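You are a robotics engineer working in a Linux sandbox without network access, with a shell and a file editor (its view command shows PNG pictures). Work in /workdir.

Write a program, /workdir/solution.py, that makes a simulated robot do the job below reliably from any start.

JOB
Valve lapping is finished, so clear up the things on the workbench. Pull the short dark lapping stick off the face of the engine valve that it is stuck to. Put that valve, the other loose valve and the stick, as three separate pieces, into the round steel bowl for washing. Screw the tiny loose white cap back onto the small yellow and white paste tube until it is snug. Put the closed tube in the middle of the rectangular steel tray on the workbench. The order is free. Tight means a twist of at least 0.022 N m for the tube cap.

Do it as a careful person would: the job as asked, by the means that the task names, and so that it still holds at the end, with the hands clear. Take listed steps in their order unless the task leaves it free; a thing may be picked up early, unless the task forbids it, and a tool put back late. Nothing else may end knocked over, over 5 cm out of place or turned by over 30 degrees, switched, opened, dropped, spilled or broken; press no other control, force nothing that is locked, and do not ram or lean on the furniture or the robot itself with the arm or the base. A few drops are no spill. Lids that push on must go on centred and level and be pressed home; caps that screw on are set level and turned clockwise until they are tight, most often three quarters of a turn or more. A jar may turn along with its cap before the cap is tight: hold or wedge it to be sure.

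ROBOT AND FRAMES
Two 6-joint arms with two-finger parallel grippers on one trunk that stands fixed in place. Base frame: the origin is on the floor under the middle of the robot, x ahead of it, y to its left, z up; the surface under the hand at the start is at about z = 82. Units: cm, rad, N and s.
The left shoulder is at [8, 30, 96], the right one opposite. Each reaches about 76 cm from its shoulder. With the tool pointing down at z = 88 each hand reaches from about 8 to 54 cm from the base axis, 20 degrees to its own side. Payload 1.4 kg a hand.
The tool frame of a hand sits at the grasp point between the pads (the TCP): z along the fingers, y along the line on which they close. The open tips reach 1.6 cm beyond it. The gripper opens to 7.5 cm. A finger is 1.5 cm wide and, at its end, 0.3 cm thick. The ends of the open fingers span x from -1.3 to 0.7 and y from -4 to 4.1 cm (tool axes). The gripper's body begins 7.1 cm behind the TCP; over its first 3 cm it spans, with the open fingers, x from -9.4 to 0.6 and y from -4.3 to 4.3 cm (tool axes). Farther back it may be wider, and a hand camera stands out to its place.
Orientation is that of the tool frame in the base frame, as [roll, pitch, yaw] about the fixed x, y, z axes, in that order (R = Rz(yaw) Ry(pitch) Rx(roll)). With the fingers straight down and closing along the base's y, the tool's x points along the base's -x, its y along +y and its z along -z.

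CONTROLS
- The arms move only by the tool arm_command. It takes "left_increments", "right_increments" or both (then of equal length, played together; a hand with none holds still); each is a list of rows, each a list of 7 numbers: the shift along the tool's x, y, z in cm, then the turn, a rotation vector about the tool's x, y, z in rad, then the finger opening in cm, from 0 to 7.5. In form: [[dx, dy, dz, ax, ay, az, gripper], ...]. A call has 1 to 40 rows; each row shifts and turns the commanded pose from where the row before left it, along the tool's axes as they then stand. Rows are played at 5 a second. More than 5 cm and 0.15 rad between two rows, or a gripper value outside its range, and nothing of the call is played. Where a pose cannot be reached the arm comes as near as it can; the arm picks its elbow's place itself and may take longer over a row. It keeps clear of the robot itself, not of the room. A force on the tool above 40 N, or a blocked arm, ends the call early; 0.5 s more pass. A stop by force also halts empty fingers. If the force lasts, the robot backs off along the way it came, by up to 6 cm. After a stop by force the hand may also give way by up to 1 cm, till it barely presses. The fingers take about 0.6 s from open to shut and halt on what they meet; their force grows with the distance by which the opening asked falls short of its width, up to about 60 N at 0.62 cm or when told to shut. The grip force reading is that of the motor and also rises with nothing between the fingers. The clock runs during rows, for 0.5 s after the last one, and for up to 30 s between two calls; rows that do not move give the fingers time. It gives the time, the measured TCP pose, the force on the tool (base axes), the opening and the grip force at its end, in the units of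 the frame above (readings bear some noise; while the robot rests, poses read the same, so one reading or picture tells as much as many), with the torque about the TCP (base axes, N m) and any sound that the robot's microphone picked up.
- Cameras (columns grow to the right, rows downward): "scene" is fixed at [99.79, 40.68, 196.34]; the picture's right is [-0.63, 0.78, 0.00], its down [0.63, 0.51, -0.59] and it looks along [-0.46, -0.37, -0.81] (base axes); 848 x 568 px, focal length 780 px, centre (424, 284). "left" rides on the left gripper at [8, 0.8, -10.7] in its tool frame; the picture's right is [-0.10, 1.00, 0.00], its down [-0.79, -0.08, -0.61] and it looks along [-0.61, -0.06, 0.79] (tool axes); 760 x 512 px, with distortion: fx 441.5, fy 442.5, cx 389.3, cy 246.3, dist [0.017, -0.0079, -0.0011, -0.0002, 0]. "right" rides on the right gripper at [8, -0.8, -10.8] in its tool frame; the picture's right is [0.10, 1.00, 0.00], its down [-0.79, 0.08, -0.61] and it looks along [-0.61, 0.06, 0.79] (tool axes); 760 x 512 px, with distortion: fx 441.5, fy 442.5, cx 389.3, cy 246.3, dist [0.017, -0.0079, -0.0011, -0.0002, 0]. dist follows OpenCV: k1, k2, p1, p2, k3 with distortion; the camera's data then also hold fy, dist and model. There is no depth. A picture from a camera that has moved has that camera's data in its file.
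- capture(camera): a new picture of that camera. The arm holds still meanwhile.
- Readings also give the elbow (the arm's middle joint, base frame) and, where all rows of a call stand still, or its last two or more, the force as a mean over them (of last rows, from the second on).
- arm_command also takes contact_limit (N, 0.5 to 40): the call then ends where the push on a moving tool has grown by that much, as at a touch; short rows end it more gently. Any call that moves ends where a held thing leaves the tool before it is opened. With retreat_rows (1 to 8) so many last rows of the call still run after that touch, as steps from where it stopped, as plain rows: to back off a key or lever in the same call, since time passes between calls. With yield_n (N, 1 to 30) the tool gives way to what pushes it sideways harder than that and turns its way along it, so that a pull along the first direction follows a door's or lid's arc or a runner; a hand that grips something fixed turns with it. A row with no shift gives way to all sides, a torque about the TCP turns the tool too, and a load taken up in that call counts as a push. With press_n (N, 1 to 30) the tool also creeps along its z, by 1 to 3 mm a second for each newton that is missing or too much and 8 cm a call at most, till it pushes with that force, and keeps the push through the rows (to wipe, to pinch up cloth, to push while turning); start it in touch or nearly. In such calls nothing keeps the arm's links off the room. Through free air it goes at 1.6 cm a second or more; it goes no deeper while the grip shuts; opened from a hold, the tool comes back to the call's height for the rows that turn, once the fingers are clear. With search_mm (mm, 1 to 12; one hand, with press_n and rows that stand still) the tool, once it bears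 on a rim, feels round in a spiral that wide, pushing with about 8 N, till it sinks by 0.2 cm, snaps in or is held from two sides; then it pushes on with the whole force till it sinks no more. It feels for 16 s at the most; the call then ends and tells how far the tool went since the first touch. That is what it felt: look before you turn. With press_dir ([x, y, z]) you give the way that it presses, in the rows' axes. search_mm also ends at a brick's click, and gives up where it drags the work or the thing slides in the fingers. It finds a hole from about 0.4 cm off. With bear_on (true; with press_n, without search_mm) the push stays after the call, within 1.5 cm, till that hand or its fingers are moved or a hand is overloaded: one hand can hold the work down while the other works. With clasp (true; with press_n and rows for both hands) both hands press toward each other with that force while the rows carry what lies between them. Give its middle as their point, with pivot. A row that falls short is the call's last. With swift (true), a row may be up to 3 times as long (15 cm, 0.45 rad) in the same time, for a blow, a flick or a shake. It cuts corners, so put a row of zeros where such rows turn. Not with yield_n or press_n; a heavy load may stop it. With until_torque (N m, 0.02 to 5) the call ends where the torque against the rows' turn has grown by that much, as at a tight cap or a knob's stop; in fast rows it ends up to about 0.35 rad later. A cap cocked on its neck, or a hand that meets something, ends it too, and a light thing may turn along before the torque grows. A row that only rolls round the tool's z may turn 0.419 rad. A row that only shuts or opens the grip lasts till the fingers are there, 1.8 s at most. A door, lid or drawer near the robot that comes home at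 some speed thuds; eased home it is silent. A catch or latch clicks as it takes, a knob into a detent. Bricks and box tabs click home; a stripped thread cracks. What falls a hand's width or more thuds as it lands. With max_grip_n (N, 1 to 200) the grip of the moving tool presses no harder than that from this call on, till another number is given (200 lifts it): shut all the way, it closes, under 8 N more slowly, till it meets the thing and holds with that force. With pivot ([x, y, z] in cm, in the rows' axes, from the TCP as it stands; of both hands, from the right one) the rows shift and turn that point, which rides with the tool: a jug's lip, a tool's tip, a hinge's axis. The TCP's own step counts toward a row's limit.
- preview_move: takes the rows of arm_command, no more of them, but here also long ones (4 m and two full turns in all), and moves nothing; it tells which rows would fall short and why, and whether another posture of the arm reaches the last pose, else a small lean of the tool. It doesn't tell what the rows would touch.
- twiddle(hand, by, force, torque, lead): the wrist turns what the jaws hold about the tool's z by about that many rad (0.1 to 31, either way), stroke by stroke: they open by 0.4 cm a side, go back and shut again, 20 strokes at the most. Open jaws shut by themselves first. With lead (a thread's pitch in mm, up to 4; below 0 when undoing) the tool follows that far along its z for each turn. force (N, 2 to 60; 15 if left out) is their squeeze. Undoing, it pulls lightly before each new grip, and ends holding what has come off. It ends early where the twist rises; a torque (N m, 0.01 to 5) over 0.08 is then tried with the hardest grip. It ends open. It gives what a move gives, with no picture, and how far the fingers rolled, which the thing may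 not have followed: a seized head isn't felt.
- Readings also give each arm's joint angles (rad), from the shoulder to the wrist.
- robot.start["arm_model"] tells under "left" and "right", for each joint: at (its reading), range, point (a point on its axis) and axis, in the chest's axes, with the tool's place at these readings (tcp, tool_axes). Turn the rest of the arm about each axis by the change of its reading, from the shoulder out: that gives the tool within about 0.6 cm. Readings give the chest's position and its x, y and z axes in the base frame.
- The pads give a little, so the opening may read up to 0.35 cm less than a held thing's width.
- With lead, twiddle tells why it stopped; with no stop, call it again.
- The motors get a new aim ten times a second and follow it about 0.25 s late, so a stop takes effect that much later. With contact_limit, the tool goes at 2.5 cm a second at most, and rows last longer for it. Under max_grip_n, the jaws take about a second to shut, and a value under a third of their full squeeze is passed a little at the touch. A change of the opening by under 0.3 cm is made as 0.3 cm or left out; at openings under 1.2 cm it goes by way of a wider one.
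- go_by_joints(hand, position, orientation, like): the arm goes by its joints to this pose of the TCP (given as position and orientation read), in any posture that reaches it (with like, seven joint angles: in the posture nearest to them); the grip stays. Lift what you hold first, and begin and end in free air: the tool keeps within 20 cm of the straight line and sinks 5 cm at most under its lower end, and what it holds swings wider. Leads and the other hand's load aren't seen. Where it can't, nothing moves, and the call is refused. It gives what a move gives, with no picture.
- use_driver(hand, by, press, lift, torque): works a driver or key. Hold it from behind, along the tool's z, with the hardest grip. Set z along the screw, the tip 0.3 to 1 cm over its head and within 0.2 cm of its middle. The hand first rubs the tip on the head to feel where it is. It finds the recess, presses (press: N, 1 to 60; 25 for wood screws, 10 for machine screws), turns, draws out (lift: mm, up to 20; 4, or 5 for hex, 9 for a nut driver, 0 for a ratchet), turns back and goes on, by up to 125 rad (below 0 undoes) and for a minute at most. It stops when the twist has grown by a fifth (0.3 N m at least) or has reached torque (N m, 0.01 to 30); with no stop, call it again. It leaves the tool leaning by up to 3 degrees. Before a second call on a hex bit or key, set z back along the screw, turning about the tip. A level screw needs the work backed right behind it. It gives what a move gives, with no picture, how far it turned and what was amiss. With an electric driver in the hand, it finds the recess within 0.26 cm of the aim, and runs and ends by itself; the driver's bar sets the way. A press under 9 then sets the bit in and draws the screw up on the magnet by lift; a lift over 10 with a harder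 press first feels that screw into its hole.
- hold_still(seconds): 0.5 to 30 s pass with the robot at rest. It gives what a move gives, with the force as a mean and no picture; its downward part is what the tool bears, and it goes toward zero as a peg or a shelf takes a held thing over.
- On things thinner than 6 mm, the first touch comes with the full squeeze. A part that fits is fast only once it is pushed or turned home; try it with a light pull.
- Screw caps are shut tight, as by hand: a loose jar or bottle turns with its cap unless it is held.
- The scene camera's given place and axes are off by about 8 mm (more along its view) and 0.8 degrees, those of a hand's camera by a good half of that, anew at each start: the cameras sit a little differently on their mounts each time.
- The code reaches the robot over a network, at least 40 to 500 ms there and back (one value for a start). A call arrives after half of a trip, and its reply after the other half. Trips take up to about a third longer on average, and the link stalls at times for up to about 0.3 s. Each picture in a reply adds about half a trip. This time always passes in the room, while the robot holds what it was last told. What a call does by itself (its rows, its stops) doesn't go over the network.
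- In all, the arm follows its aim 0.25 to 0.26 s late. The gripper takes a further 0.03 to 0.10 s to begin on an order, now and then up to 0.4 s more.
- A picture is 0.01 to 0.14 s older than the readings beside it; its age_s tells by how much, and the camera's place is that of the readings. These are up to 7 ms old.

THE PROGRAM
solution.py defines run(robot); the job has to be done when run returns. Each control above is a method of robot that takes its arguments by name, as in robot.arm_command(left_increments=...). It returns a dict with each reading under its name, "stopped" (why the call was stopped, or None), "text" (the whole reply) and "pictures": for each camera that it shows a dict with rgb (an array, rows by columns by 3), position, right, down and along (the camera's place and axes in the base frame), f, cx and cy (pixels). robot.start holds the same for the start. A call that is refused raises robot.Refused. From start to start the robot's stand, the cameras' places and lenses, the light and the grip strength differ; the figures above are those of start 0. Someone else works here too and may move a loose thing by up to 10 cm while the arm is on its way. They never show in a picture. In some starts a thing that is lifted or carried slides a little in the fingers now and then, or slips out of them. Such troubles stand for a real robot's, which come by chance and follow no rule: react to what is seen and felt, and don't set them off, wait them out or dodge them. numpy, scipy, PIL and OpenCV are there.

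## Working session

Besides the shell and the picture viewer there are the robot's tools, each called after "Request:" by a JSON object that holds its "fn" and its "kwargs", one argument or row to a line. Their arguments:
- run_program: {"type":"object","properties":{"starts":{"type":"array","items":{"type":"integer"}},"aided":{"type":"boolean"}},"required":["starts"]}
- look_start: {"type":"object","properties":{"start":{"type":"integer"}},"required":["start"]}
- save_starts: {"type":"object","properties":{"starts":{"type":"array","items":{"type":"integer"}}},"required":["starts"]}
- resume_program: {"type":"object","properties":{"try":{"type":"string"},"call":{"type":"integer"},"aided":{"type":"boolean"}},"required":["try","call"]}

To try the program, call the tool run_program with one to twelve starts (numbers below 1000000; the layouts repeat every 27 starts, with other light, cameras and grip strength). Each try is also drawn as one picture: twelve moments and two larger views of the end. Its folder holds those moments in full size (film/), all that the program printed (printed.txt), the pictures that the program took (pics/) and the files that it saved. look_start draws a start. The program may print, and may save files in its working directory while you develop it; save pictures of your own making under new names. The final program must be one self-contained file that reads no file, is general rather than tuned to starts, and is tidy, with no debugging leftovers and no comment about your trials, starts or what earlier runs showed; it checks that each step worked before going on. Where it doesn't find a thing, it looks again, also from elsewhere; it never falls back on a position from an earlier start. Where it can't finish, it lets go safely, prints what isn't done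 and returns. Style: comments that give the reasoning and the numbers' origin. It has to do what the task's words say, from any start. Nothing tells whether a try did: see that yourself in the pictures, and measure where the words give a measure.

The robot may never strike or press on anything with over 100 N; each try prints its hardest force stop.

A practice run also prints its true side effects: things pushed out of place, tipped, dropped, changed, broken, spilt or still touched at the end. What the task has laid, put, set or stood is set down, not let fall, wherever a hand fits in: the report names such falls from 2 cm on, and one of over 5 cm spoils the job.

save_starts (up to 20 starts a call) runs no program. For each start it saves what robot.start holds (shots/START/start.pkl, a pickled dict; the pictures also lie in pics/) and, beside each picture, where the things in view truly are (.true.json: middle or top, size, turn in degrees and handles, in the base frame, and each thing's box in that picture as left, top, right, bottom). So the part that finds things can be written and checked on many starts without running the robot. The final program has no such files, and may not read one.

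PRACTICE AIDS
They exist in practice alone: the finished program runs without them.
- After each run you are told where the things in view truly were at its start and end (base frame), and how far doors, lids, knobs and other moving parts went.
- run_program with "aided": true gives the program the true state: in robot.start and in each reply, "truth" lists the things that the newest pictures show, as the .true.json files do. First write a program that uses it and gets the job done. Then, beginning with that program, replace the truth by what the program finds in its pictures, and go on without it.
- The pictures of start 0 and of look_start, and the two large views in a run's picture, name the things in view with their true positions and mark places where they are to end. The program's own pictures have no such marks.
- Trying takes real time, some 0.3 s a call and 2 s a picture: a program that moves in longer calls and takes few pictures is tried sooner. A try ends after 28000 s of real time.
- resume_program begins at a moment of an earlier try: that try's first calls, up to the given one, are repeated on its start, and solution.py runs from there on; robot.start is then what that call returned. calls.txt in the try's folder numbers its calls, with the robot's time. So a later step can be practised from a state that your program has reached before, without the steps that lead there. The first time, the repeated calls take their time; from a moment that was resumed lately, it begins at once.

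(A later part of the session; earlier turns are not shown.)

Request:
{"fn": "run_program", "kwargs": {
  "starts": [640,641,642,643,644,645,646,647,648,649,650,651],
  "aided": true
}}

```text
start 640: the program ran to its end; ended at 578 s after 247 calls; force stops 0; side effects: none; picture: runs/051_start640/film.png
truly, at the start (base frame, cm): intake valve middle [51.9, 10.4, 83.5], turned -90.0 degrees; steel wash bowl middle [63.0, 23.0, 85.0], turned -90.0 degrees; exhaust valve middle [47.9, 20.2, 82.6], turned 148.0 degrees; lapping stick middle [45.9, 13.2, 82.9], turned -90.0 degrees; valve paste tube middle [45.0, -11.1, 82.9], turned 90.0 degrees; small steel tray middle [61.0, -17.0, 84.0], turned -90.0 degrees; wire brush middle [42.4, -43.6, 82.8], turned -90.0 degrees; tube cap middle [45.0, 5.0, 82.4], turned -90.0 degrees; paint brush middle [65.0, -43.0, 82.7], turned -70.0 degrees; cotton rag middle [67.8, 62.6, 82.1], its own corners [[57.0, 73.3, 82.2], [57.1, 51.7, 82.2], [78.9, 51.8, 82.1], [78.5, 73.8, 82.2]], 98% lying open
truly, at the end (base frame, cm): intake valve middle [63.6, 21.0, 83.1], turned -80.0 degrees; steel wash bowl middle [63.0, 23.0, 85.0], turned -90.0 degrees; exhaust valve middle [63.9, 24.7, 83.0], turned -66.0 degrees; lapping stick middle [63.8, 22.6, 83.2], turned 72.0 degrees; valve paste tube middle [61.2, -17.6, 83.1], turned -81.0 degrees; small steel tray middle [61.0, -17.0, 84.0], turned -90.0 degrees; wire brush middle [42.4, -43.6, 82.8], turned -90.0 degrees; left workbench drawer middle [49.7, 31.7, 67.0], slid to 0.0 (shut 0.0, open 32.0); right workbench drawer middle [49.7, -26.8, 67.0], slid to 0.0 (shut 0.0, open 32.0); tube cap middle [61.3, -14.6, 83.2], turned 177.0 degrees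; paint brush middle [65.0, -43.0, 82.7], turned -70.0 degrees
truly, parts that move: left workbench drawer slides from 0 (shut) to 320 (open) mm: 0 at the start, 0 to 0 on the way, 0 at the end; right workbench drawer slides from 0 (shut) to 320 (open) mm: 0 at the start, 0 to 0 on the way, 0 at the end
The job is done.

start 641: the program ran to its end; ended at 524 s after 205 calls; force stops 0; side effects: none; picture: runs/051_start641/film.png
truly, at the start (base frame, cm): intake valve middle [46.9, 5.4, 83.5], turned -90.0 degrees; steel wash bowl middle [58.0, 18.0, 85.0], turned -90.0 degrees; exhaust valve middle [42.9, 15.2, 82.6], turned 148.0 degrees; lapping stick middle [40.9, 8.2, 82.9], turned -90.0 degrees; valve paste tube middle [40.0, -16.1, 82.9], turned 90.0 degrees; small steel tray middle [56.0, -22.0, 84.0], turned -90.0 degrees; wire brush middle [37.4, -48.6, 82.8], turned -90.0 degrees; paint brush middle [60.0, -48.0, 82.7], turned -70.0 degrees; tube cap middle [40.0, 0.0, 82.4], turned -90.0 degrees; cotton rag middle [62.8, 57.6, 82.1], its own corners [[52.0, 68.3, 82.2], [52.1, 46.7, 82.2], [73.9, 46.8, 82.1], [73.5, 68.8, 82.2]], 98% lying open
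truly, at the end (base frame, cm): intake valve middle [57.8, 15.8, 83.1], turned -104.0 degrees; steel wash bowl middle [58.0, 18.0, 85.0], turned -90.0 degrees; exhaust valve middle [58.0, 20.1, 83.0], turned -111.0 degrees; lapping stick middle [58.3, 17.8, 83.2], turned -92.0 degrees; valve paste tube middle [56.0, -22.4, 83.1], turned -67.0 degrees; small steel tray middle [56.0, -22.0, 84.0], turned -90.0 degrees; wire brush middle [37.4, -48.6, 82.8], turned -90.0 degrees; tube cap middle [55.3, -19.5, 83.2], turned -170.0 degrees; paint brush middle [60.0, -48.0, 82.7], turned -70.0 degrees
truly, parts that move: left workbench drawer slides from 0 (shut) to 320 (open) mm: 0 at the start, 0 to 0 on the way, 0 at the end; right workbench drawer slides from 0 (shut) to 320 (open) mm: 0 at the start, 0 to 0 on the way, 0 at the end
The job is done.

start 642: the program ran to its end; ended at 532 s after 225 calls; force stops 0; side effects: none; picture: runs/051_start642/film.png
truly, at the start (base frame, cm): intake valve middle [51.9, 5.4, 83.5], turned -90.0 degrees; steel wash bowl middle [63.0, 18.0, 85.0], turned -90.0 degrees; exhaust valve middle [47.9, 15.2, 82.6], turned 148.0 degrees; lapping stick middle [45.9, 8.2, 82.9], turned -90.0 degrees; valve paste tube middle [45.0, -16.1, 82.9], turned 90.0 degrees; small steel tray middle [61.0, -22.0, 84.0], turned -90.0 degrees; wire brush middle [42.4, -48.6, 82.8], turned -90.0 degrees; tube cap middle [45.0, 0.0, 82.4], turned -90.0 degrees; paint brush middle [65.0, -48.0, 82.7], turned -70.0 degrees; cotton rag middle [67.8, 57.6, 82.1], its own corners [[57.0, 68.3, 82.2], [57.1, 46.7, 82.2], [78.9, 46.8, 82.1], [78.5, 68.8, 82.2]], 98% lying open
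truly, at the end (base frame, cm): intake valve middle [62.8, 15.7, 83.1], turned -98.0 degrees; steel wash bowl middle [63.0, 18.0, 85.0], turned -90.0 degrees; exhaust valve middle [63.8, 20.1, 83.1], turned 45.0 degrees; lapping stick middle [64.2, 17.7, 83.2], turned -93.0 degrees; valve paste tube middle [61.0, -22.4, 83.1], turned -90.0 degrees; small steel tray middle [61.0, -22.0, 84.0], turned -90.0 degrees; wire brush middle [42.4, -48.6, 82.8], turned -90.0 degrees; tube cap middle [61.5, -19.5, 83.2], turned 171.0 degrees; left workbench drawer middle [49.7, 26.7, 67.0], slid to 0.0 (shut 0.0, open 32.0); right workbench drawer middle [49.7, -31.8, 67.0], slid to 0.0 (shut 0.0, open 32.0); paint brush middle [65.0, -48.0, 82.7], turned -70.0 degrees
truly, parts that move: left workbench drawer slides from 0 (shut) to 320 (open) mm: 0 at the start, 0 to 0 on the way, 0 at the end; right workbench drawer slides from 0 (shut) to 320 (open) mm: 0 at the start, 0 to 0 on the way, 0 at the end
Setback: the right arm stopped (stopped in row 7 (right hand): the held thing left the tool; the commanded pose is now the measured one).
The job is done.

start 643: the program ran to its end; ended at 508 s after 205 calls; force stops 0; side effects: none; picture: runs/051_start643/film.png
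truly, at the start (base frame, cm): intake valve middle [51.9, 15.4, 83.5], turned -90.0 degrees; steel wash bowl middle [63.0, 28.0, 85.0], turned -90.0 degrees; exhaust valve middle [47.9, 25.2, 82.6], turned 148.0 degrees; lapping stick middle [45.9, 18.2, 82.9], turned -90.0 degrees; valve paste tube middle [45.0, -6.1, 82.9], turned 90.0 degrees; small steel tray middle [61.0, -12.0, 84.0], turned -90.0 degrees; wire brush middle [42.4, -38.6, 82.8], turned -90.0 degrees; tube cap middle [45.0, 10.0, 82.4], turned -90.0 degrees; paint brush middle [65.0, -38.0, 82.7], turned -70.0 degrees
truly, at the end (base frame, cm): intake valve middle [63.2, 26.1, 83.1], turned -86.0 degrees; steel wash bowl middle [63.0, 28.3, 85.0], turned -90.0 degrees; exhaust valve middle [63.7, 30.6, 83.1], turned 59.0 degrees; lapping stick middle [63.2, 27.8, 83.2], turned 76.0 degrees; valve paste tube middle [61.4, -12.3, 83.1], turned -79.0 degrees; small steel tray middle [61.0, -12.0, 84.0], turned -90.0 degrees; wire brush middle [42.4, -38.6, 82.8], turned -90.0 degrees; left workbench drawer middle [49.7, 36.7, 67.0], slid to 0.0 (shut 0.0, open 32.0); right workbench drawer middle [49.7, -21.8, 67.0], slid to 0.0 (shut 0.0, open 32.0); paint brush middle [65.0, -38.0, 82.7], turned -70.0 degrees; tube cap middle [61.3, -9.3, 83.2], turned 20.0 degrees
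truly, parts that move: left workbench drawer slides from 0 (shut) to 320 (open) mm: 0 at the start, 0 to 0 on the way, 0 at the end; right workbench drawer slides from 0 (shut) to 320 (open) mm: 0 at the start, 0 to 0 on the way, 0 at the end
The job is done.

start 644: the program ran to its end; ended at 495 s after 209 calls; force stops 0; side effects: none; picture: runs/051_start644/film.png
truly, at the start (base frame, cm): intake valve middle [46.9, 10.4, 83.5], turned -90.0 degrees; steel wash bowl middle [58.0, 23.0, 85.0], turned -90.0 degrees; exhaust valve middle [42.9, 20.2, 82.6], turned 148.0 degrees; lapping stick middle [40.9, 13.2, 82.9], turned -90.0 degrees; valve paste tube middle [40.0, -11.1, 82.9], turned 90.0 degrees; small steel tray middle [56.0, -17.0, 84.0], turned -90.0 degrees; wire brush middle [37.4, -43.6, 82.8], turned -90.0 degrees; paint brush middle [60.0, -43.0, 82.7], turned -70.0 degrees; tube cap middle [40.0, 5.0, 82.4], turned -90.0 degrees; cotton rag middle [62.8, 62.6, 82.1], its own corners [[52.0, 73.3, 82.2], [52.1, 51.7, 82.2], [73.9, 51.8, 82.1], [73.5, 73.8, 82.2]], 98% lying open
truly, at the end (base frame, cm): intake valve middle [58.1, 20.8, 83.1], turned -99.0 degrees; steel wash bowl middle [58.0, 23.0, 85.0], turned -90.0 degrees; exhaust valve middle [58.8, 24.9, 83.1], turned 32.0 degrees; lapping stick middle [57.9, 22.7, 83.1], turned -89.0 degrees; valve paste tube middle [56.0, -17.3, 83.1], turned -80.0 degrees; small steel tray middle [56.0, -17.0, 84.0], turned -90.0 degrees; wire brush middle [37.4, -43.6, 82.8], turned -90.0 degrees; tube cap middle [56.0, -14.3, 83.2], turned 143.0 degrees; paint brush middle [60.0, -43.0, 82.7], turned -70.0 degrees
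truly, parts that move: left workbench drawer slides from 0 (shut) to 320 (open) mm: 0 at the start, 0 to 0 on the way, 0 at the end; right workbench drawer slides from 0 (shut) to 320 (open) mm: 0 at the start, 0 to 0 on the way, 0 at the end
The job is done.

start 645: the program ran to its end; ended at 540 s after 209 calls; force stops 0; side effects: none; picture: runs/051_start645/film.png
truly, at the start (base frame, cm): intake valve middle [51.9, 10.4, 83.5], turned -90.0 degrees; steel wash bowl middle [63.0, 23.0, 85.0], turned -90.0 degrees; exhaust valve middle [47.9, 20.2, 82.6], turned 148.0 degrees; lapping stick middle [45.9, 13.2, 82.9], turned -90.0 degrees; valve paste tube middle [45.0, -11.1, 82.9], turned 90.0 degrees; small steel tray middle [61.0, -17.0, 84.0], turned -90.0 degrees; wire brush middle [42.4, -43.6, 82.8], turned -90.0 degrees; tube cap middle [45.0, 5.0, 82.4], turned -90.0 degrees; paint brush middle [65.0, -43.0, 82.7], turned -70.0 degrees; cotton rag middle [67.8, 62.6, 82.1], its own corners [[57.0, 73.3, 82.2], [57.1, 51.7, 82.2], [78.9, 51.8, 82.1], [78.5, 73.8, 82.2]], 98% lying open
truly, at the end (base frame, cm): intake valve middle [63.0, 21.0, 83.2], turned -89.0 degrees; steel wash bowl middle [63.0, 23.0, 85.0], turned -90.0 degrees; exhaust valve middle [63.7, 25.0, 83.1], turned -67.0 degrees; lapping stick middle [63.3, 23.3, 83.2], turned -94.0 degrees; valve paste tube middle [60.9, -16.7, 83.1], turned 106.0 degrees; small steel tray middle [61.0, -17.0, 84.0], turned -90.0 degrees; wire brush middle [42.4, -43.6, 82.8], turned -90.0 degrees; tube cap middle [61.1, -19.6, 83.2], turned 3.0 degrees; left workbench drawer middle [49.7, 31.7, 67.0], slid to 0.0 (shut 0.0, open 32.0); right workbench drawer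 middle [49.7, -26.8, 67.0], slid to 0.0 (shut 0.0, open 32.0); paint brush middle [65.0, -43.0, 82.7], turned -70.0 degrees
truly, parts that move: left workbench drawer slides from 0 (shut) to 320 (open) mm: 0 at the start, 0 to 0 on the way, 0 at the end; right workbench drawer slides from 0 (shut) to 320 (open) mm: 0 at the start, 0 to 0 on the way, 0 at the end
The job is done.

start 646: the program ran to its end; ended at 522 s after 207 calls; force stops 0; side effects: none; picture: runs/051_start646/film.png
truly, at the start (base frame, cm): intake valve middle [51.9, 5.4, 83.5], turned -90.0 degrees; steel wash bowl middle [63.0, 18.0, 85.0], turned -90.0 degrees; exhaust valve middle [47.9, 15.2, 82.6], turned 148.0 degrees; lapping stick middle [45.9, 8.2, 82.9], turned -90.0 degrees; valve paste tube middle [45.0, -16.1, 82.9], turned 90.0 degrees; small steel tray middle [61.0, -22.0, 84.0], turned -90.0 degrees; wire brush middle [42.4, -48.6, 82.8], turned -90.0 degrees; tube cap middle [45.0, 0.0, 82.4], turned -90.0 degrees; paint brush middle [65.0, -48.0, 82.7], turned -70.0 degrees; cotton rag middle [67.8, 57.6, 82.1], its own corners [[57.0, 68.3, 82.2], [57.1, 46.7, 82.2], [78.9, 46.8, 82.1], [78.5, 68.8, 82.2]], 98% lying open
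truly, at the end (base frame, cm): intake valve middle [63.2, 16.0, 83.1], turned -97.0 degrees; steel wash bowl middle [63.0, 17.9, 85.0], turned -90.0 degrees; exhaust valve middle [63.9, 20.2, 83.0], turned 43.0 degrees; lapping stick middle [63.5, 18.3, 83.2], turned -107.0 degrees; valve paste tube middle [61.3, -21.8, 83.1], turned 105.0 degrees; small steel tray middle [61.0, -22.0, 84.0], turned -90.0 degrees; wire brush middle [42.4, -48.6, 82.8], turned -90.0 degrees; tube cap middle [61.5, -24.7, 83.2], turned -175.0 degrees; right workbench drawer middle [49.7, -31.8, 67.0], slid to 0.0 (shut 0.0, open 32.0); left workbench drawer middle [49.7, 26.7, 67.0], slid to 0.0 (shut 0.0, open 32.0); paint brush middle [65.0, -48.0, 82.7], turned -70.0 degrees
truly, parts that move: left workbench drawer slides from 0 (shut) to 320 (open) mm: 0 at the start, 0 to 0 on the way, 0 at the end; right workbench drawer slides from 0 (shut) to 320 (open) mm: 0 at the start, 0 to 0 on the way, 0 at the end
The job is done.

start 647: the program ran to its end; ended at 539 s after 207 calls; force stops 0; side effects: none; picture: runs/051_start647/film.png
truly, at the start (base frame, cm): intake valve middle [51.9, 15.4, 83.5], turned -90.0 degrees; steel wash bowl middle [63.0, 28.0, 85.0], turned -90.0 degrees; exhaust valve middle [47.9, 25.2, 82.6], turned 148.0 degrees; lapping stick middle [45.9, 18.2, 82.9], turned -90.0 degrees; valve paste tube middle [45.0, -6.1, 82.9], turned 90.0 degrees; small steel tray middle [61.0, -12.0, 84.0], turned -90.0 degrees; wire brush middle [42.4, -38.6, 82.8], turned -90.0 degrees; tube cap middle [45.0, 10.0, 82.4], turned -90.0 degrees; paint brush middle [65.0, -38.0, 82.7], turned -70.0 degrees
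truly, at the end (base frame, cm): intake valve middle [63.4, 25.7, 83.1], turned -88.0 degrees; steel wash bowl middle [63.0, 28.0, 85.0], turned -90.0 degrees; exhaust valve middle [63.9, 30.1, 83.0], turned 65.0 degrees; lapping stick middle [63.3, 28.1, 83.2], turned -94.0 degrees; valve paste tube middle [60.9, -11.5, 83.1], turned 136.0 degrees; small steel tray middle [61.0, -12.0, 84.0], turned -90.0 degrees; wire brush middle [42.4, -38.6, 82.8], turned -90.0 degrees; left workbench drawer middle [49.7, 36.7, 67.0], slid to 0.0 (shut 0.0, open 32.0); right workbench drawer middle [49.7, -21.8, 67.0], slid to 0.0 (shut 0.0, open 32.0); tube cap middle [62.6, -13.9, 83.2], turned -127.0 degrees; paint brush middle [65.0, -38.0, 82.7], turned -70.0 degrees
truly, parts that move: left workbench drawer slides from 0 (shut) to 320 (open) mm: 0 at the start, 0 to 0 on the way, 0 at the end; right workbench drawer slides from 0 (shut) to 320 (open) mm: 0 at the start, 0 to 0 on the way, 0 at the end
The job is done.

start 648: the program ran to its end; ended at 505 s after 203 calls; force stops 0; side effects: none; picture: runs/051_start648/film.png
truly, at the start (base frame, cm): intake valve middle [46.9, 5.4, 83.5], turned -90.0 degrees; steel wash bowl middle [58.0, 18.0, 85.0], turned -90.0 degrees; exhaust valve middle [42.9, 15.2, 82.6], turned 148.0 degrees; lapping stick middle [40.9, 8.2, 82.9], turned -90.0 degrees; valve paste tube middle [40.0, -16.1, 82.9], turned 90.0 degrees; small steel tray middle [56.0, -22.0, 84.0], turned -90.0 degrees; wire brush middle [37.4, -48.6, 82.8], turned -90.0 degrees; paint brush middle [60.0, -48.0, 82.7], turned -70.0 degrees; tube cap middle [40.0, 0.0, 82.4], turned -90.0 degrees; cotton rag middle [62.8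, 57.6, 82.1], its own corners [[52.0, 68.3, 82.2], [52.1, 46.7, 82.2], [73.9, 46.8, 82.1], [73.5, 68.8, 82.2]], 98% lying open
truly, at the end (base frame, cm): intake valve middle [57.6, 16.2, 83.1], turned -105.0 degrees; steel wash bowl middle [58.0, 18.0, 85.0], turned -90.0 degrees; exhaust valve middle [57.9, 20.2, 83.1], turned -141.0 degrees; lapping stick middle [57.9, 18.1, 83.1], turned -96.0 degrees; valve paste tube middle [55.8, -21.7, 83.1], turned 103.0 degrees; small steel tray middle [56.0, -22.0, 84.0], turned -90.0 degrees; wire brush middle [37.4, -48.6, 82.8], turned -90.0 degrees; tube cap middle [55.9, -24.7, 83.2], turned -18.0 degrees; right workbench drawer middle [44.7, -31.8, 67.0], slid to 0.0 (shut 0.0, open 32.0); paint brush middle [60.0, -48.0, 82.7], turned -70.0 degrees
truly, parts that move: left workbench drawer slides from 0 (shut) to 320 (open) mm: 0 at the start, 0 to 0 on the way, 0 at the end; right workbench drawer slides from 0 (shut) to 320 (open) mm: 0 at the start, 0 to 0 on the way, 0 at the end
The job is done.

start 649: the program ran to its end; ended at 524 s after 207 calls; force stops 0; side effects: none; picture: runs/051_start649/film.png
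truly, at the start (base frame, cm): intake valve middle [51.9, 5.4, 83.5], turned -90.0 degrees; steel wash bowl middle [63.0, 18.0, 85.0], turned -90.0 degrees; exhaust valve middle [47.9, 15.2, 82.6], turned 148.0 degrees; lapping stick middle [45.9, 8.2, 82.9], turned -90.0 degrees; valve paste tube middle [45.0, -16.1, 82.9], turned 90.0 degrees; small steel tray middle [61.0, -22.0, 84.0], turned -90.0 degrees; wire brush middle [42.4, -48.6, 82.8], turned -90.0 degrees; tube cap middle [45.0, 0.0, 82.4], turned -90.0 degrees; paint brush middle [65.0, -48.0, 82.7], turned -70.0 degrees; cotton rag middle [67.8, 57.6, 82.1], its own corners [[57.0, 68.3, 82.2], [57.1, 46.7, 82.2], [78.9, 46.8, 82.1], [78.5, 68.8, 82.2]], 98% lying open
truly, at the end (base frame, cm): intake valve middle [62.6, 15.9, 83.1], turned -93.0 degrees; steel wash bowl middle [62.9, 18.0, 85.0], turned -90.0 degrees; exhaust valve middle [63.4, 20.4, 83.1], turned -142.0 degrees; lapping stick middle [62.9, 17.4, 83.1], turned 68.0 degrees; valve paste tube middle [61.0, -21.8, 83.1], turned 122.0 degrees; small steel tray middle [61.0, -22.0, 84.0], turned -90.0 degrees; wire brush middle [42.4, -48.6, 82.8], turned -90.0 degrees; tube cap middle [62.1, -24.6, 83.2], turned 21.0 degrees; right workbench drawer middle [49.7, -31.8, 67.0], slid to 0.0 (shut 0.0, open 32.0); left workbench drawer middle [49.7, 26.7, 67.0], slid to 0.0 (shut 0.0, open 32.0); paint brush middle [65.0, -48.0, 82.7], turned -70.0 degrees
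truly, parts that move: left workbench drawer slides from 0 (shut) to 320 (open) mm: 0 at the start, 0 to 0 on the way, 0 at the end; right workbench drawer slides from 0 (shut) to 320 (open) mm: 0 at the start, 0 to 0 on the way, 0 at the end
The job is done.

start 650: the program ran to its end; ended at 554 s after 212 calls; force stops 0; side effects: none; picture: runs/051_start650/film.png
truly, at the start (base frame, cm): intake valve middle [51.9, 15.4, 83.5], turned -90.0 degrees; steel wash bowl middle [63.0, 28.0, 85.0], turned -90.0 degrees; exhaust valve middle [47.9, 25.2, 82.6], turned 148.0 degrees; lapping stick middle [45.9, 18.2, 82.9], turned -90.0 degrees; valve paste tube middle [45.0, -6.1, 82.9], turned 90.0 degrees; small steel tray middle [61.0, -12.0, 84.0], turned -90.0 degrees; wire brush middle [42.4, -38.6, 82.8], turned -90.0 degrees; tube cap middle [45.0, 10.0, 82.4], turned -90.0 degrees; paint brush middle [65.0, -38.0, 82.7], turned -70.0 degrees
truly, at the end (base frame, cm): intake valve middle [63.1, 26.2, 83.1], turned -85.0 degrees; steel wash bowl middle [63.1, 28.2, 85.0], turned -90.0 degrees; exhaust valve middle [63.2, 30.4, 83.1], turned -65.0 degrees; lapping stick middle [63.3, 28.2, 83.2], turned -51.0 degrees; valve paste tube middle [61.5, -12.9, 83.1], turned -75.0 degrees; small steel tray middle [61.0, -12.0, 84.0], turned -90.0 degrees; wire brush middle [42.4, -38.6, 82.8], turned -90.0 degrees; left workbench drawer middle [49.7, 36.7, 67.0], slid to 0.0 (shut 0.0, open 32.0); right workbench drawer middle [49.7, -21.8, 67.0], slid to 0.0 (shut 0.0, open 32.0); paint brush middle [65.0, -38.0, 82.7], turned -70.0 degrees; tube cap middle [61.3, -10.0, 83.2], turned 22.0 degrees
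truly, parts that move: left workbench drawer slides from 0 (shut) to 320 (open) mm: 0 at the start, 0 to 0 on the way, 0 at the end; right workbench drawer slides from 0 (shut) to 320 (open) mm: 0 at the start, 0 to 0 on the way, 0 at the end
The job is done.

start 651: the program ran to its end; ended at 520 s after 233 calls; force stops 0; side effects: none; picture: runs/051_start651/film.png
truly, at the start (base frame, cm): intake valve middle [46.9, 10.4, 83.5], turned -90.0 degrees; steel wash bowl middle [58.0, 23.0, 85.0], turned -90.0 degrees; exhaust valve middle [42.9, 20.2, 82.6], turned 148.0 degrees; lapping stick middle [40.9, 13.2, 82.9], turned -90.0 degrees; valve paste tube middle [40.0, -11.1, 82.9], turned 90.0 degrees; small steel tray middle [56.0, -17.0, 84.0], turned -90.0 degrees; wire brush middle [37.4, -43.6, 82.8], turned -90.0 degrees; paint brush middle [60.0, -43.0, 82.7], turned -70.0 degrees; tube cap middle [40.0, 5.0, 82.4], turned -90.0 degrees; cotton rag middle [62.8, 62.6, 82.1], its own corners [[52.0, 73.3, 82.2], [52.1, 51.7, 82.2], [73.9, 51.8, 82.1], [73.5, 73.8, 82.2]], 98% lying open
truly, at the end (base frame, cm): intake valve middle [58.3, 20.8, 83.2], turned -94.0 degrees; steel wash bowl middle [58.0, 23.0, 85.0], turned -90.0 degrees; exhaust valve middle [59.0, 25.3, 83.1], turned 61.0 degrees; lapping stick middle [58.9, 22.8, 83.2], turned -89.0 degrees; valve paste tube middle [56.7, -16.8, 83.1], turned 116.0 degrees; small steel tray middle [56.0, -17.0, 84.0], turned -90.0 degrees; wire brush middle [37.4, -43.6, 82.8], turned -90.0 degrees; tube cap middle [57.5, -19.6, 83.2], turned -2.0 degrees; right workbench drawer middle [44.7, -26.8, 67.0], slid to 0.0 (shut 0.0, open 32.0); paint brush middle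 [60.0, -43.0, 82.7], turned -70.0 degrees
truly, parts that move: left workbench drawer slides from 0 (shut) to 320 (open) mm: 0 at the start, 0 to 0 on the way, 0 at the end; right workbench drawer slides from 0 (shut) to 320 (open) mm: 0 at the start, 0 to 0 on the way, 0 at the end
The job is done.
```

```bash
cd /workdir && cat dev/t75.py | head -20; timeout 300 python3 dev/t75.py 051 2>&1 | cut -c1-260
```

```text
"calls at which a vessel moved"
import sys,glob,gc,pickle,re,numpy as np
for d in sorted(sum((glob.glob(f'/workdir/runs/{p}*') for p in sys.argv[1:]),[])):
    st,c=pickle.load(open(d+'/rec.pkl','rb')); last={}; L=[l for l in open(d+'/log.txt') if re.match(r' *\d+ +\d+s',l)]
    for i,(n,k,r) in enumerate(c):
        for t in r.get('truth',[]):
            if 'bowl' in t['name'] or 'tray' in t['name']:
                p=np.array(t['centre'])
                if t['name'] in last and np.abs(p-last[t['name']]).max()>.05:
                    side='left' if 'bowl' in t['name'] else 'right'
                    print(d.split('/')[-1],i+1,t['name'][-4:],(p-last[t['name']]).round(1),r.get(side+'_position'),r.get(side+'_width'),'|',[l for l in L if int(l.split()[0])<=i][-1].strip()[:90])
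                last[t['name']]=p
    del c; gc.collect()
051_start643 97 bowl [0.  0.3 0. ] [62.51, 25.69, 84.65] 1.53 | 95   249s    settle left [61.64 25.74 85.88] miss [ 0.01  0.   -0.27] [0.4 0.5 0. ] q [0.0
051_start646 38 bowl [ 0.  -0.1  0. ] [62.61, 19.93, 85.25] 1.57 | 36   119s    settle left [61.1  21.66 85.81] miss [ 0.12 -0.    0.22] [-0.2 -0.1  0.1] q [
051_start649 97 bowl [-0.1  0.   0. ] [62.05, 15.97, 85.85] 0.36 | 96   255s    settle left [59.96 18.27 85.85] miss [ 0.01 -0.05  0.07] [ 0.3 -0.   0. ] q [
051_start650 97 bowl [0.1 0.2 0. ] [62.24, 26.18, 84.92] 1.58 | 95   262s    settle left [61.32 26.81 85.87] miss [ 0.22 -0.02 -0.01] [-0.1 -0.4  0.1] q [
```

```bash
cd /workdir && sed -n 1,40p src/a_core.py; diff -r dev/src_045 src | grep '^[<>]' | cut -c1-130; python3 dev/build.py final; python3 -m pyflakes solution.py 2>&1 | head; grep -n -i "start [0-9]\|trial\|debug\|TODO\|truth\|open(" solution.py | head; wc -l solution.py
```

```text
"""Clear the workbench after valve lapping.

The fingers and hand cameras lie several degrees from where they are read, and the cap has to
meet its nozzle within 2 mm and 3 degrees. So both arms are first calibrated on the grain of the
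bench top; from then on all poses are true ones. Things are found by fitting their shapes to the
hand pictures, and are looked at again just before they are touched.

The left hand alone reaches the bowl and the right hand alone the tray. Both together pull the
stick off its valve and screw the cap on. Each step checks its result and raises a Setback if it
fails; it is then tried anew from the state that is seen and felt.

Units are cm, rad and N. Poses are 4 x 4 matrices in the base frame.
"""
import itertools

import cv2
import numpy as np
from scipy.optimize import least_squares
from scipy.spatial.transform import Rotation

BENCH = 82.0  # given height of the bench top; the calibration makes it exact by definition
UP = np.array([0.0, 0.0, 1.0])


# ---------------------------------------------------------------- geometry (cm, rad)

def rot(vector):
    return cv2.Rodrigues(np.asarray(vector, float))[0]


def turn_of(R):
    return Rotation.from_matrix(R[:3, :3]).as_rotvec()


def pose(place=(0, 0, 0), R=np.eye(3)):
    T = np.eye(4)
    T[:3, :3], T[:3, 3] = R, place
    return T


< SHOULDER, SPAN = np.array([8, 30]), 60  # a hand takes nothing that lies farther from its shoulder
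> SHOULDER, SPAN = np.array([8, 30]), 63  # a hand takes nothing that lies farther from its shoulder
> def on_another(shape, T, others):
>     """Whether most of a thing would lie on a known one; the valve on the stick passes for a loose one."""
>     points = apply(T, shape.inside[:, 0])
>     return any(np.mean(other.beyond_rim(apply(inv(at), points)) < 0.75) > 0.7 for other, at in others.items())
> 
> 
>     ranked = ranked[[not on_another(shape, lying(shape, *place), others) for place in ranked]]
< # How each thing is taken: where along its axis, the opening to come down with, the squeeze
< # in N and the width that the shut fingers then read. Tube and cap give, so they are held gently;
< # the freed valve's thin stem has to bear the pull of the suction cup, so it gets the full squeeze.
< GRIPS = {LOOSE_VALVE: (2.4, 2.4, 40, 0.4), FREED_VALVE: (2.4, 2.4, 200, 0.4), STICK: (-3.1, 2.6, 40, 0.7),
<          PAIR: (-3.1, 2.6, 40, 0.7), TUBE: (-1.8, 4.6, 20, 2.7), CAP: (0.42, 3.2, 10, 1.41)}
> # How each thing is taken: where along its axis (farther on, where a neighbour is in the way), the
> # opening to come down with, the squeeze in N and the width that the shut fingers then read. Tube
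> # and cap give, so they are held gently; the freed valve's thin stem has to bear the pull of the
> # suction cup, so it gets the full squeeze.
> ON_STEM, ON_STICK = (2.4, 3.4, 4.4), (-3.1, -2.2, -4.1)
> GRIPS = {LOOSE_VALVE: (ON_STEM, 2.4, 40, 0.4), FREED_VALVE: (ON_STEM, 2.4, 200, 0.4),
>          STICK: (ON_STICK, 2.6, 40, 0.7), PAIR: (ON_STICK[::2], 2.6, 40, 0.7),
>          TUBE: ((-1.8,), 4.6, 20, 2.7), CAP: ((0.42,), 3.2, 10, 1.41)}
> class Askew(Setback):
>     """A thing no longer sits in the fingers as it was taken, so it has to be taken anew."""
> 
> 
>         self.setback = None  # what has gone wrong and is still to be recovered from
>         self.sides = itertools.cycle((0, -1.3, 1.3))  # turns of the hand for a new look; gloss hides a thing from some
<         def look_closely(T):
<             return self.notice(shape, self.look_at(middle_of(shape, T), 30 if isinstance(shape, Vessel) else 23), T)
>         def look_closely(T, side):
>             far = 30 if isinstance(shape, Vessel) else 23
>             return self.notice(shape, self.look_at(middle_of(shape, T), far, side), T)
<         if shape in self.known and look_closely(self.known[shape]):
>         if shape in self.known and look_closely(self.known[shape], 0):
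<             if fit > GLIMPSED and look_closely(T):
>             if fit > GLIMPSED and look_closely(T, next(self.sides)):
<                 raise Setback(f"the {arm.load.name} is not seen clearly in the {arm.side} hand")
>                 self.note_swivel(arm)
>                 raise Askew(f"the {arm.load.name} is not seen where the {arm.side} hand took it")
>     def note_swivel(self, arm):
>         """Seek a load at the angles to which it may have swivelled, so that it can be set down gently."""
>         pads = pose([0, 0, 1.0])
>         for angle in (0.4, -0.4, 0.8, -0.8, 1.2):  # a fit finds it from 0.3 rad off
>             guess = arm.tool @ pads @ step([0, 0, 0, 0, angle, 0]) @ inv(pads) @ arm.grip
>             (T,), (fit,) = self.measure([(arm.load, guess, in_hand(arm.tool), arm)])
>             if fit > SEEN_HELD:
>                 arm.grip = inv(arm.tool) @ T
>                 return
> 
<         along, opening, _, width = GRIPS[shape]
<         spot, floor = apply(T, [along, 0, 0]), apply(T, shape.hull)[:, 2].min()
>         places, opening, _, width = GRIPS[shape]
>         floor = apply(T, shape.hull)[:, 2].min()
<             ahead = np.arctan2(*(spot - arm.points[0])[1::-1])
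>             ahead = np.arctan2(*(T[:3, 3] - arm.points[0])[1::-1])
<         else:
<             tilts = (-0.65, -0.35, 0, 0.35, 0.65) if shape is CAP else (-0.2, 0, 0.18, 0.35, 0.5)
<             leans = (0, -0.15, 0.15)
>         else:  # every 0.15 rad of slant reaches 3.5 cm farther out, where a fallen piece may have rolled
>             tilts = (-0.65, -0.35, 0, 0.35, 0.65) if shape is CAP else (-0.2, 0, 0.18, 0.35, 0.5, 0.65, 0.75)
>             leans = (0, -0.15, 0.15, -0.3, 0.3)
<         for (cost, yaw), tilt, lean in itertools.product(yaws, tilts, leans):
>         for along, (cost, yaw), tilt, lean in itertools.product(places, yaws, tilts, leans):
>             cost += abs(along - places[0])
<             aim = spot + 0.6 * R[2, 0] * R[:, 0]  # toward the lower corner of the fingertips
>             aim = apply(T, [along, 0, 0]) + 0.6 * R[2, 0] * R[:, 0]  # toward the lower corner of the fingertips
<         """Try a step until it works. Every other new try starts from the things on the bench."""
>         """Try a step until it works. At least every other new try starts from the things on the bench."""
<                 if count:
<                     self.recover(afresh=count % 2 == 0)
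>                 if self.setback is not None:
>                     self.recover(afresh=count % 2 == 0 or isinstance(self.setback, Askew))
>                     self.setback = None
>                 self.setback = setback
<     # The pieces go 2.2 cm apart, so that they lie side by side on the bowl's floor.
<     done = {"the loose valve into the bowl": job.attempt(job.stow, left, LOOSE_VALVE, BOWL, 2.2)}
<     apart = done["the stick off its valve"] = job.attempt(job.separate)
<     done["the stick into the bowl"] = apart and job.attempt(job.stow, left, STICK, BOWL, 0.0)
<     done["the freed valve into the bowl"] = apart and job.attempt(job.stow, left, FREED_VALVE, BOWL, -2.2)
<     closed = done["the cap tight on the tube"] = job.attempt(job.close_tube)
<     done["the closed tube in the middle of the tray"] = closed and job.attempt(job.stow, right, TUBE, TRAY)
<     done["the hands clear"] = job.attempt(job.finish)
<     left_over = [step for step, worked in done.items() if not worked]
>     # Each step with the one that it needs. The pieces go 2.2 cm apart, so that they lie side by side in the bowl.
>     apart, closed = "the stick off its valve", "the cap tight on the tube"
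>     to_do = {"the loose valve into the bowl": (None, job.stow, left, LOOSE_VALVE, BOWL, 2.2),
>              apart: (None, job.separate),
>              "the stick into the bowl": (apart, job.stow, left, STICK, BOWL, 0.0),
>              "the freed valve into the bowl": (apart, job.stow, left, FREED_VALVE, BOWL, -2.2),
>              closed: (None, job.close_tube),
>              "the closed tube in the middle of the tray": (closed, job.stow, right, TUBE, TRAY)}
>     for name in 2 * list(to_do):  # a step that fails gets a second turn, once the other things are out of its way
>         if name in to_do and to_do[name][0] not in to_do and job.attempt(*to_do[name][1:]):
>             del to_do[name]
>     left_over = list(to_do) + ([] if job.attempt(job.finish) else ["the hands clear"])
python3.13: No module named pyflakes
1827 solution.py
```

```bash
cd /workdir && cp solution.py dev/solution_052_final.py
```

```text
(no output)
```

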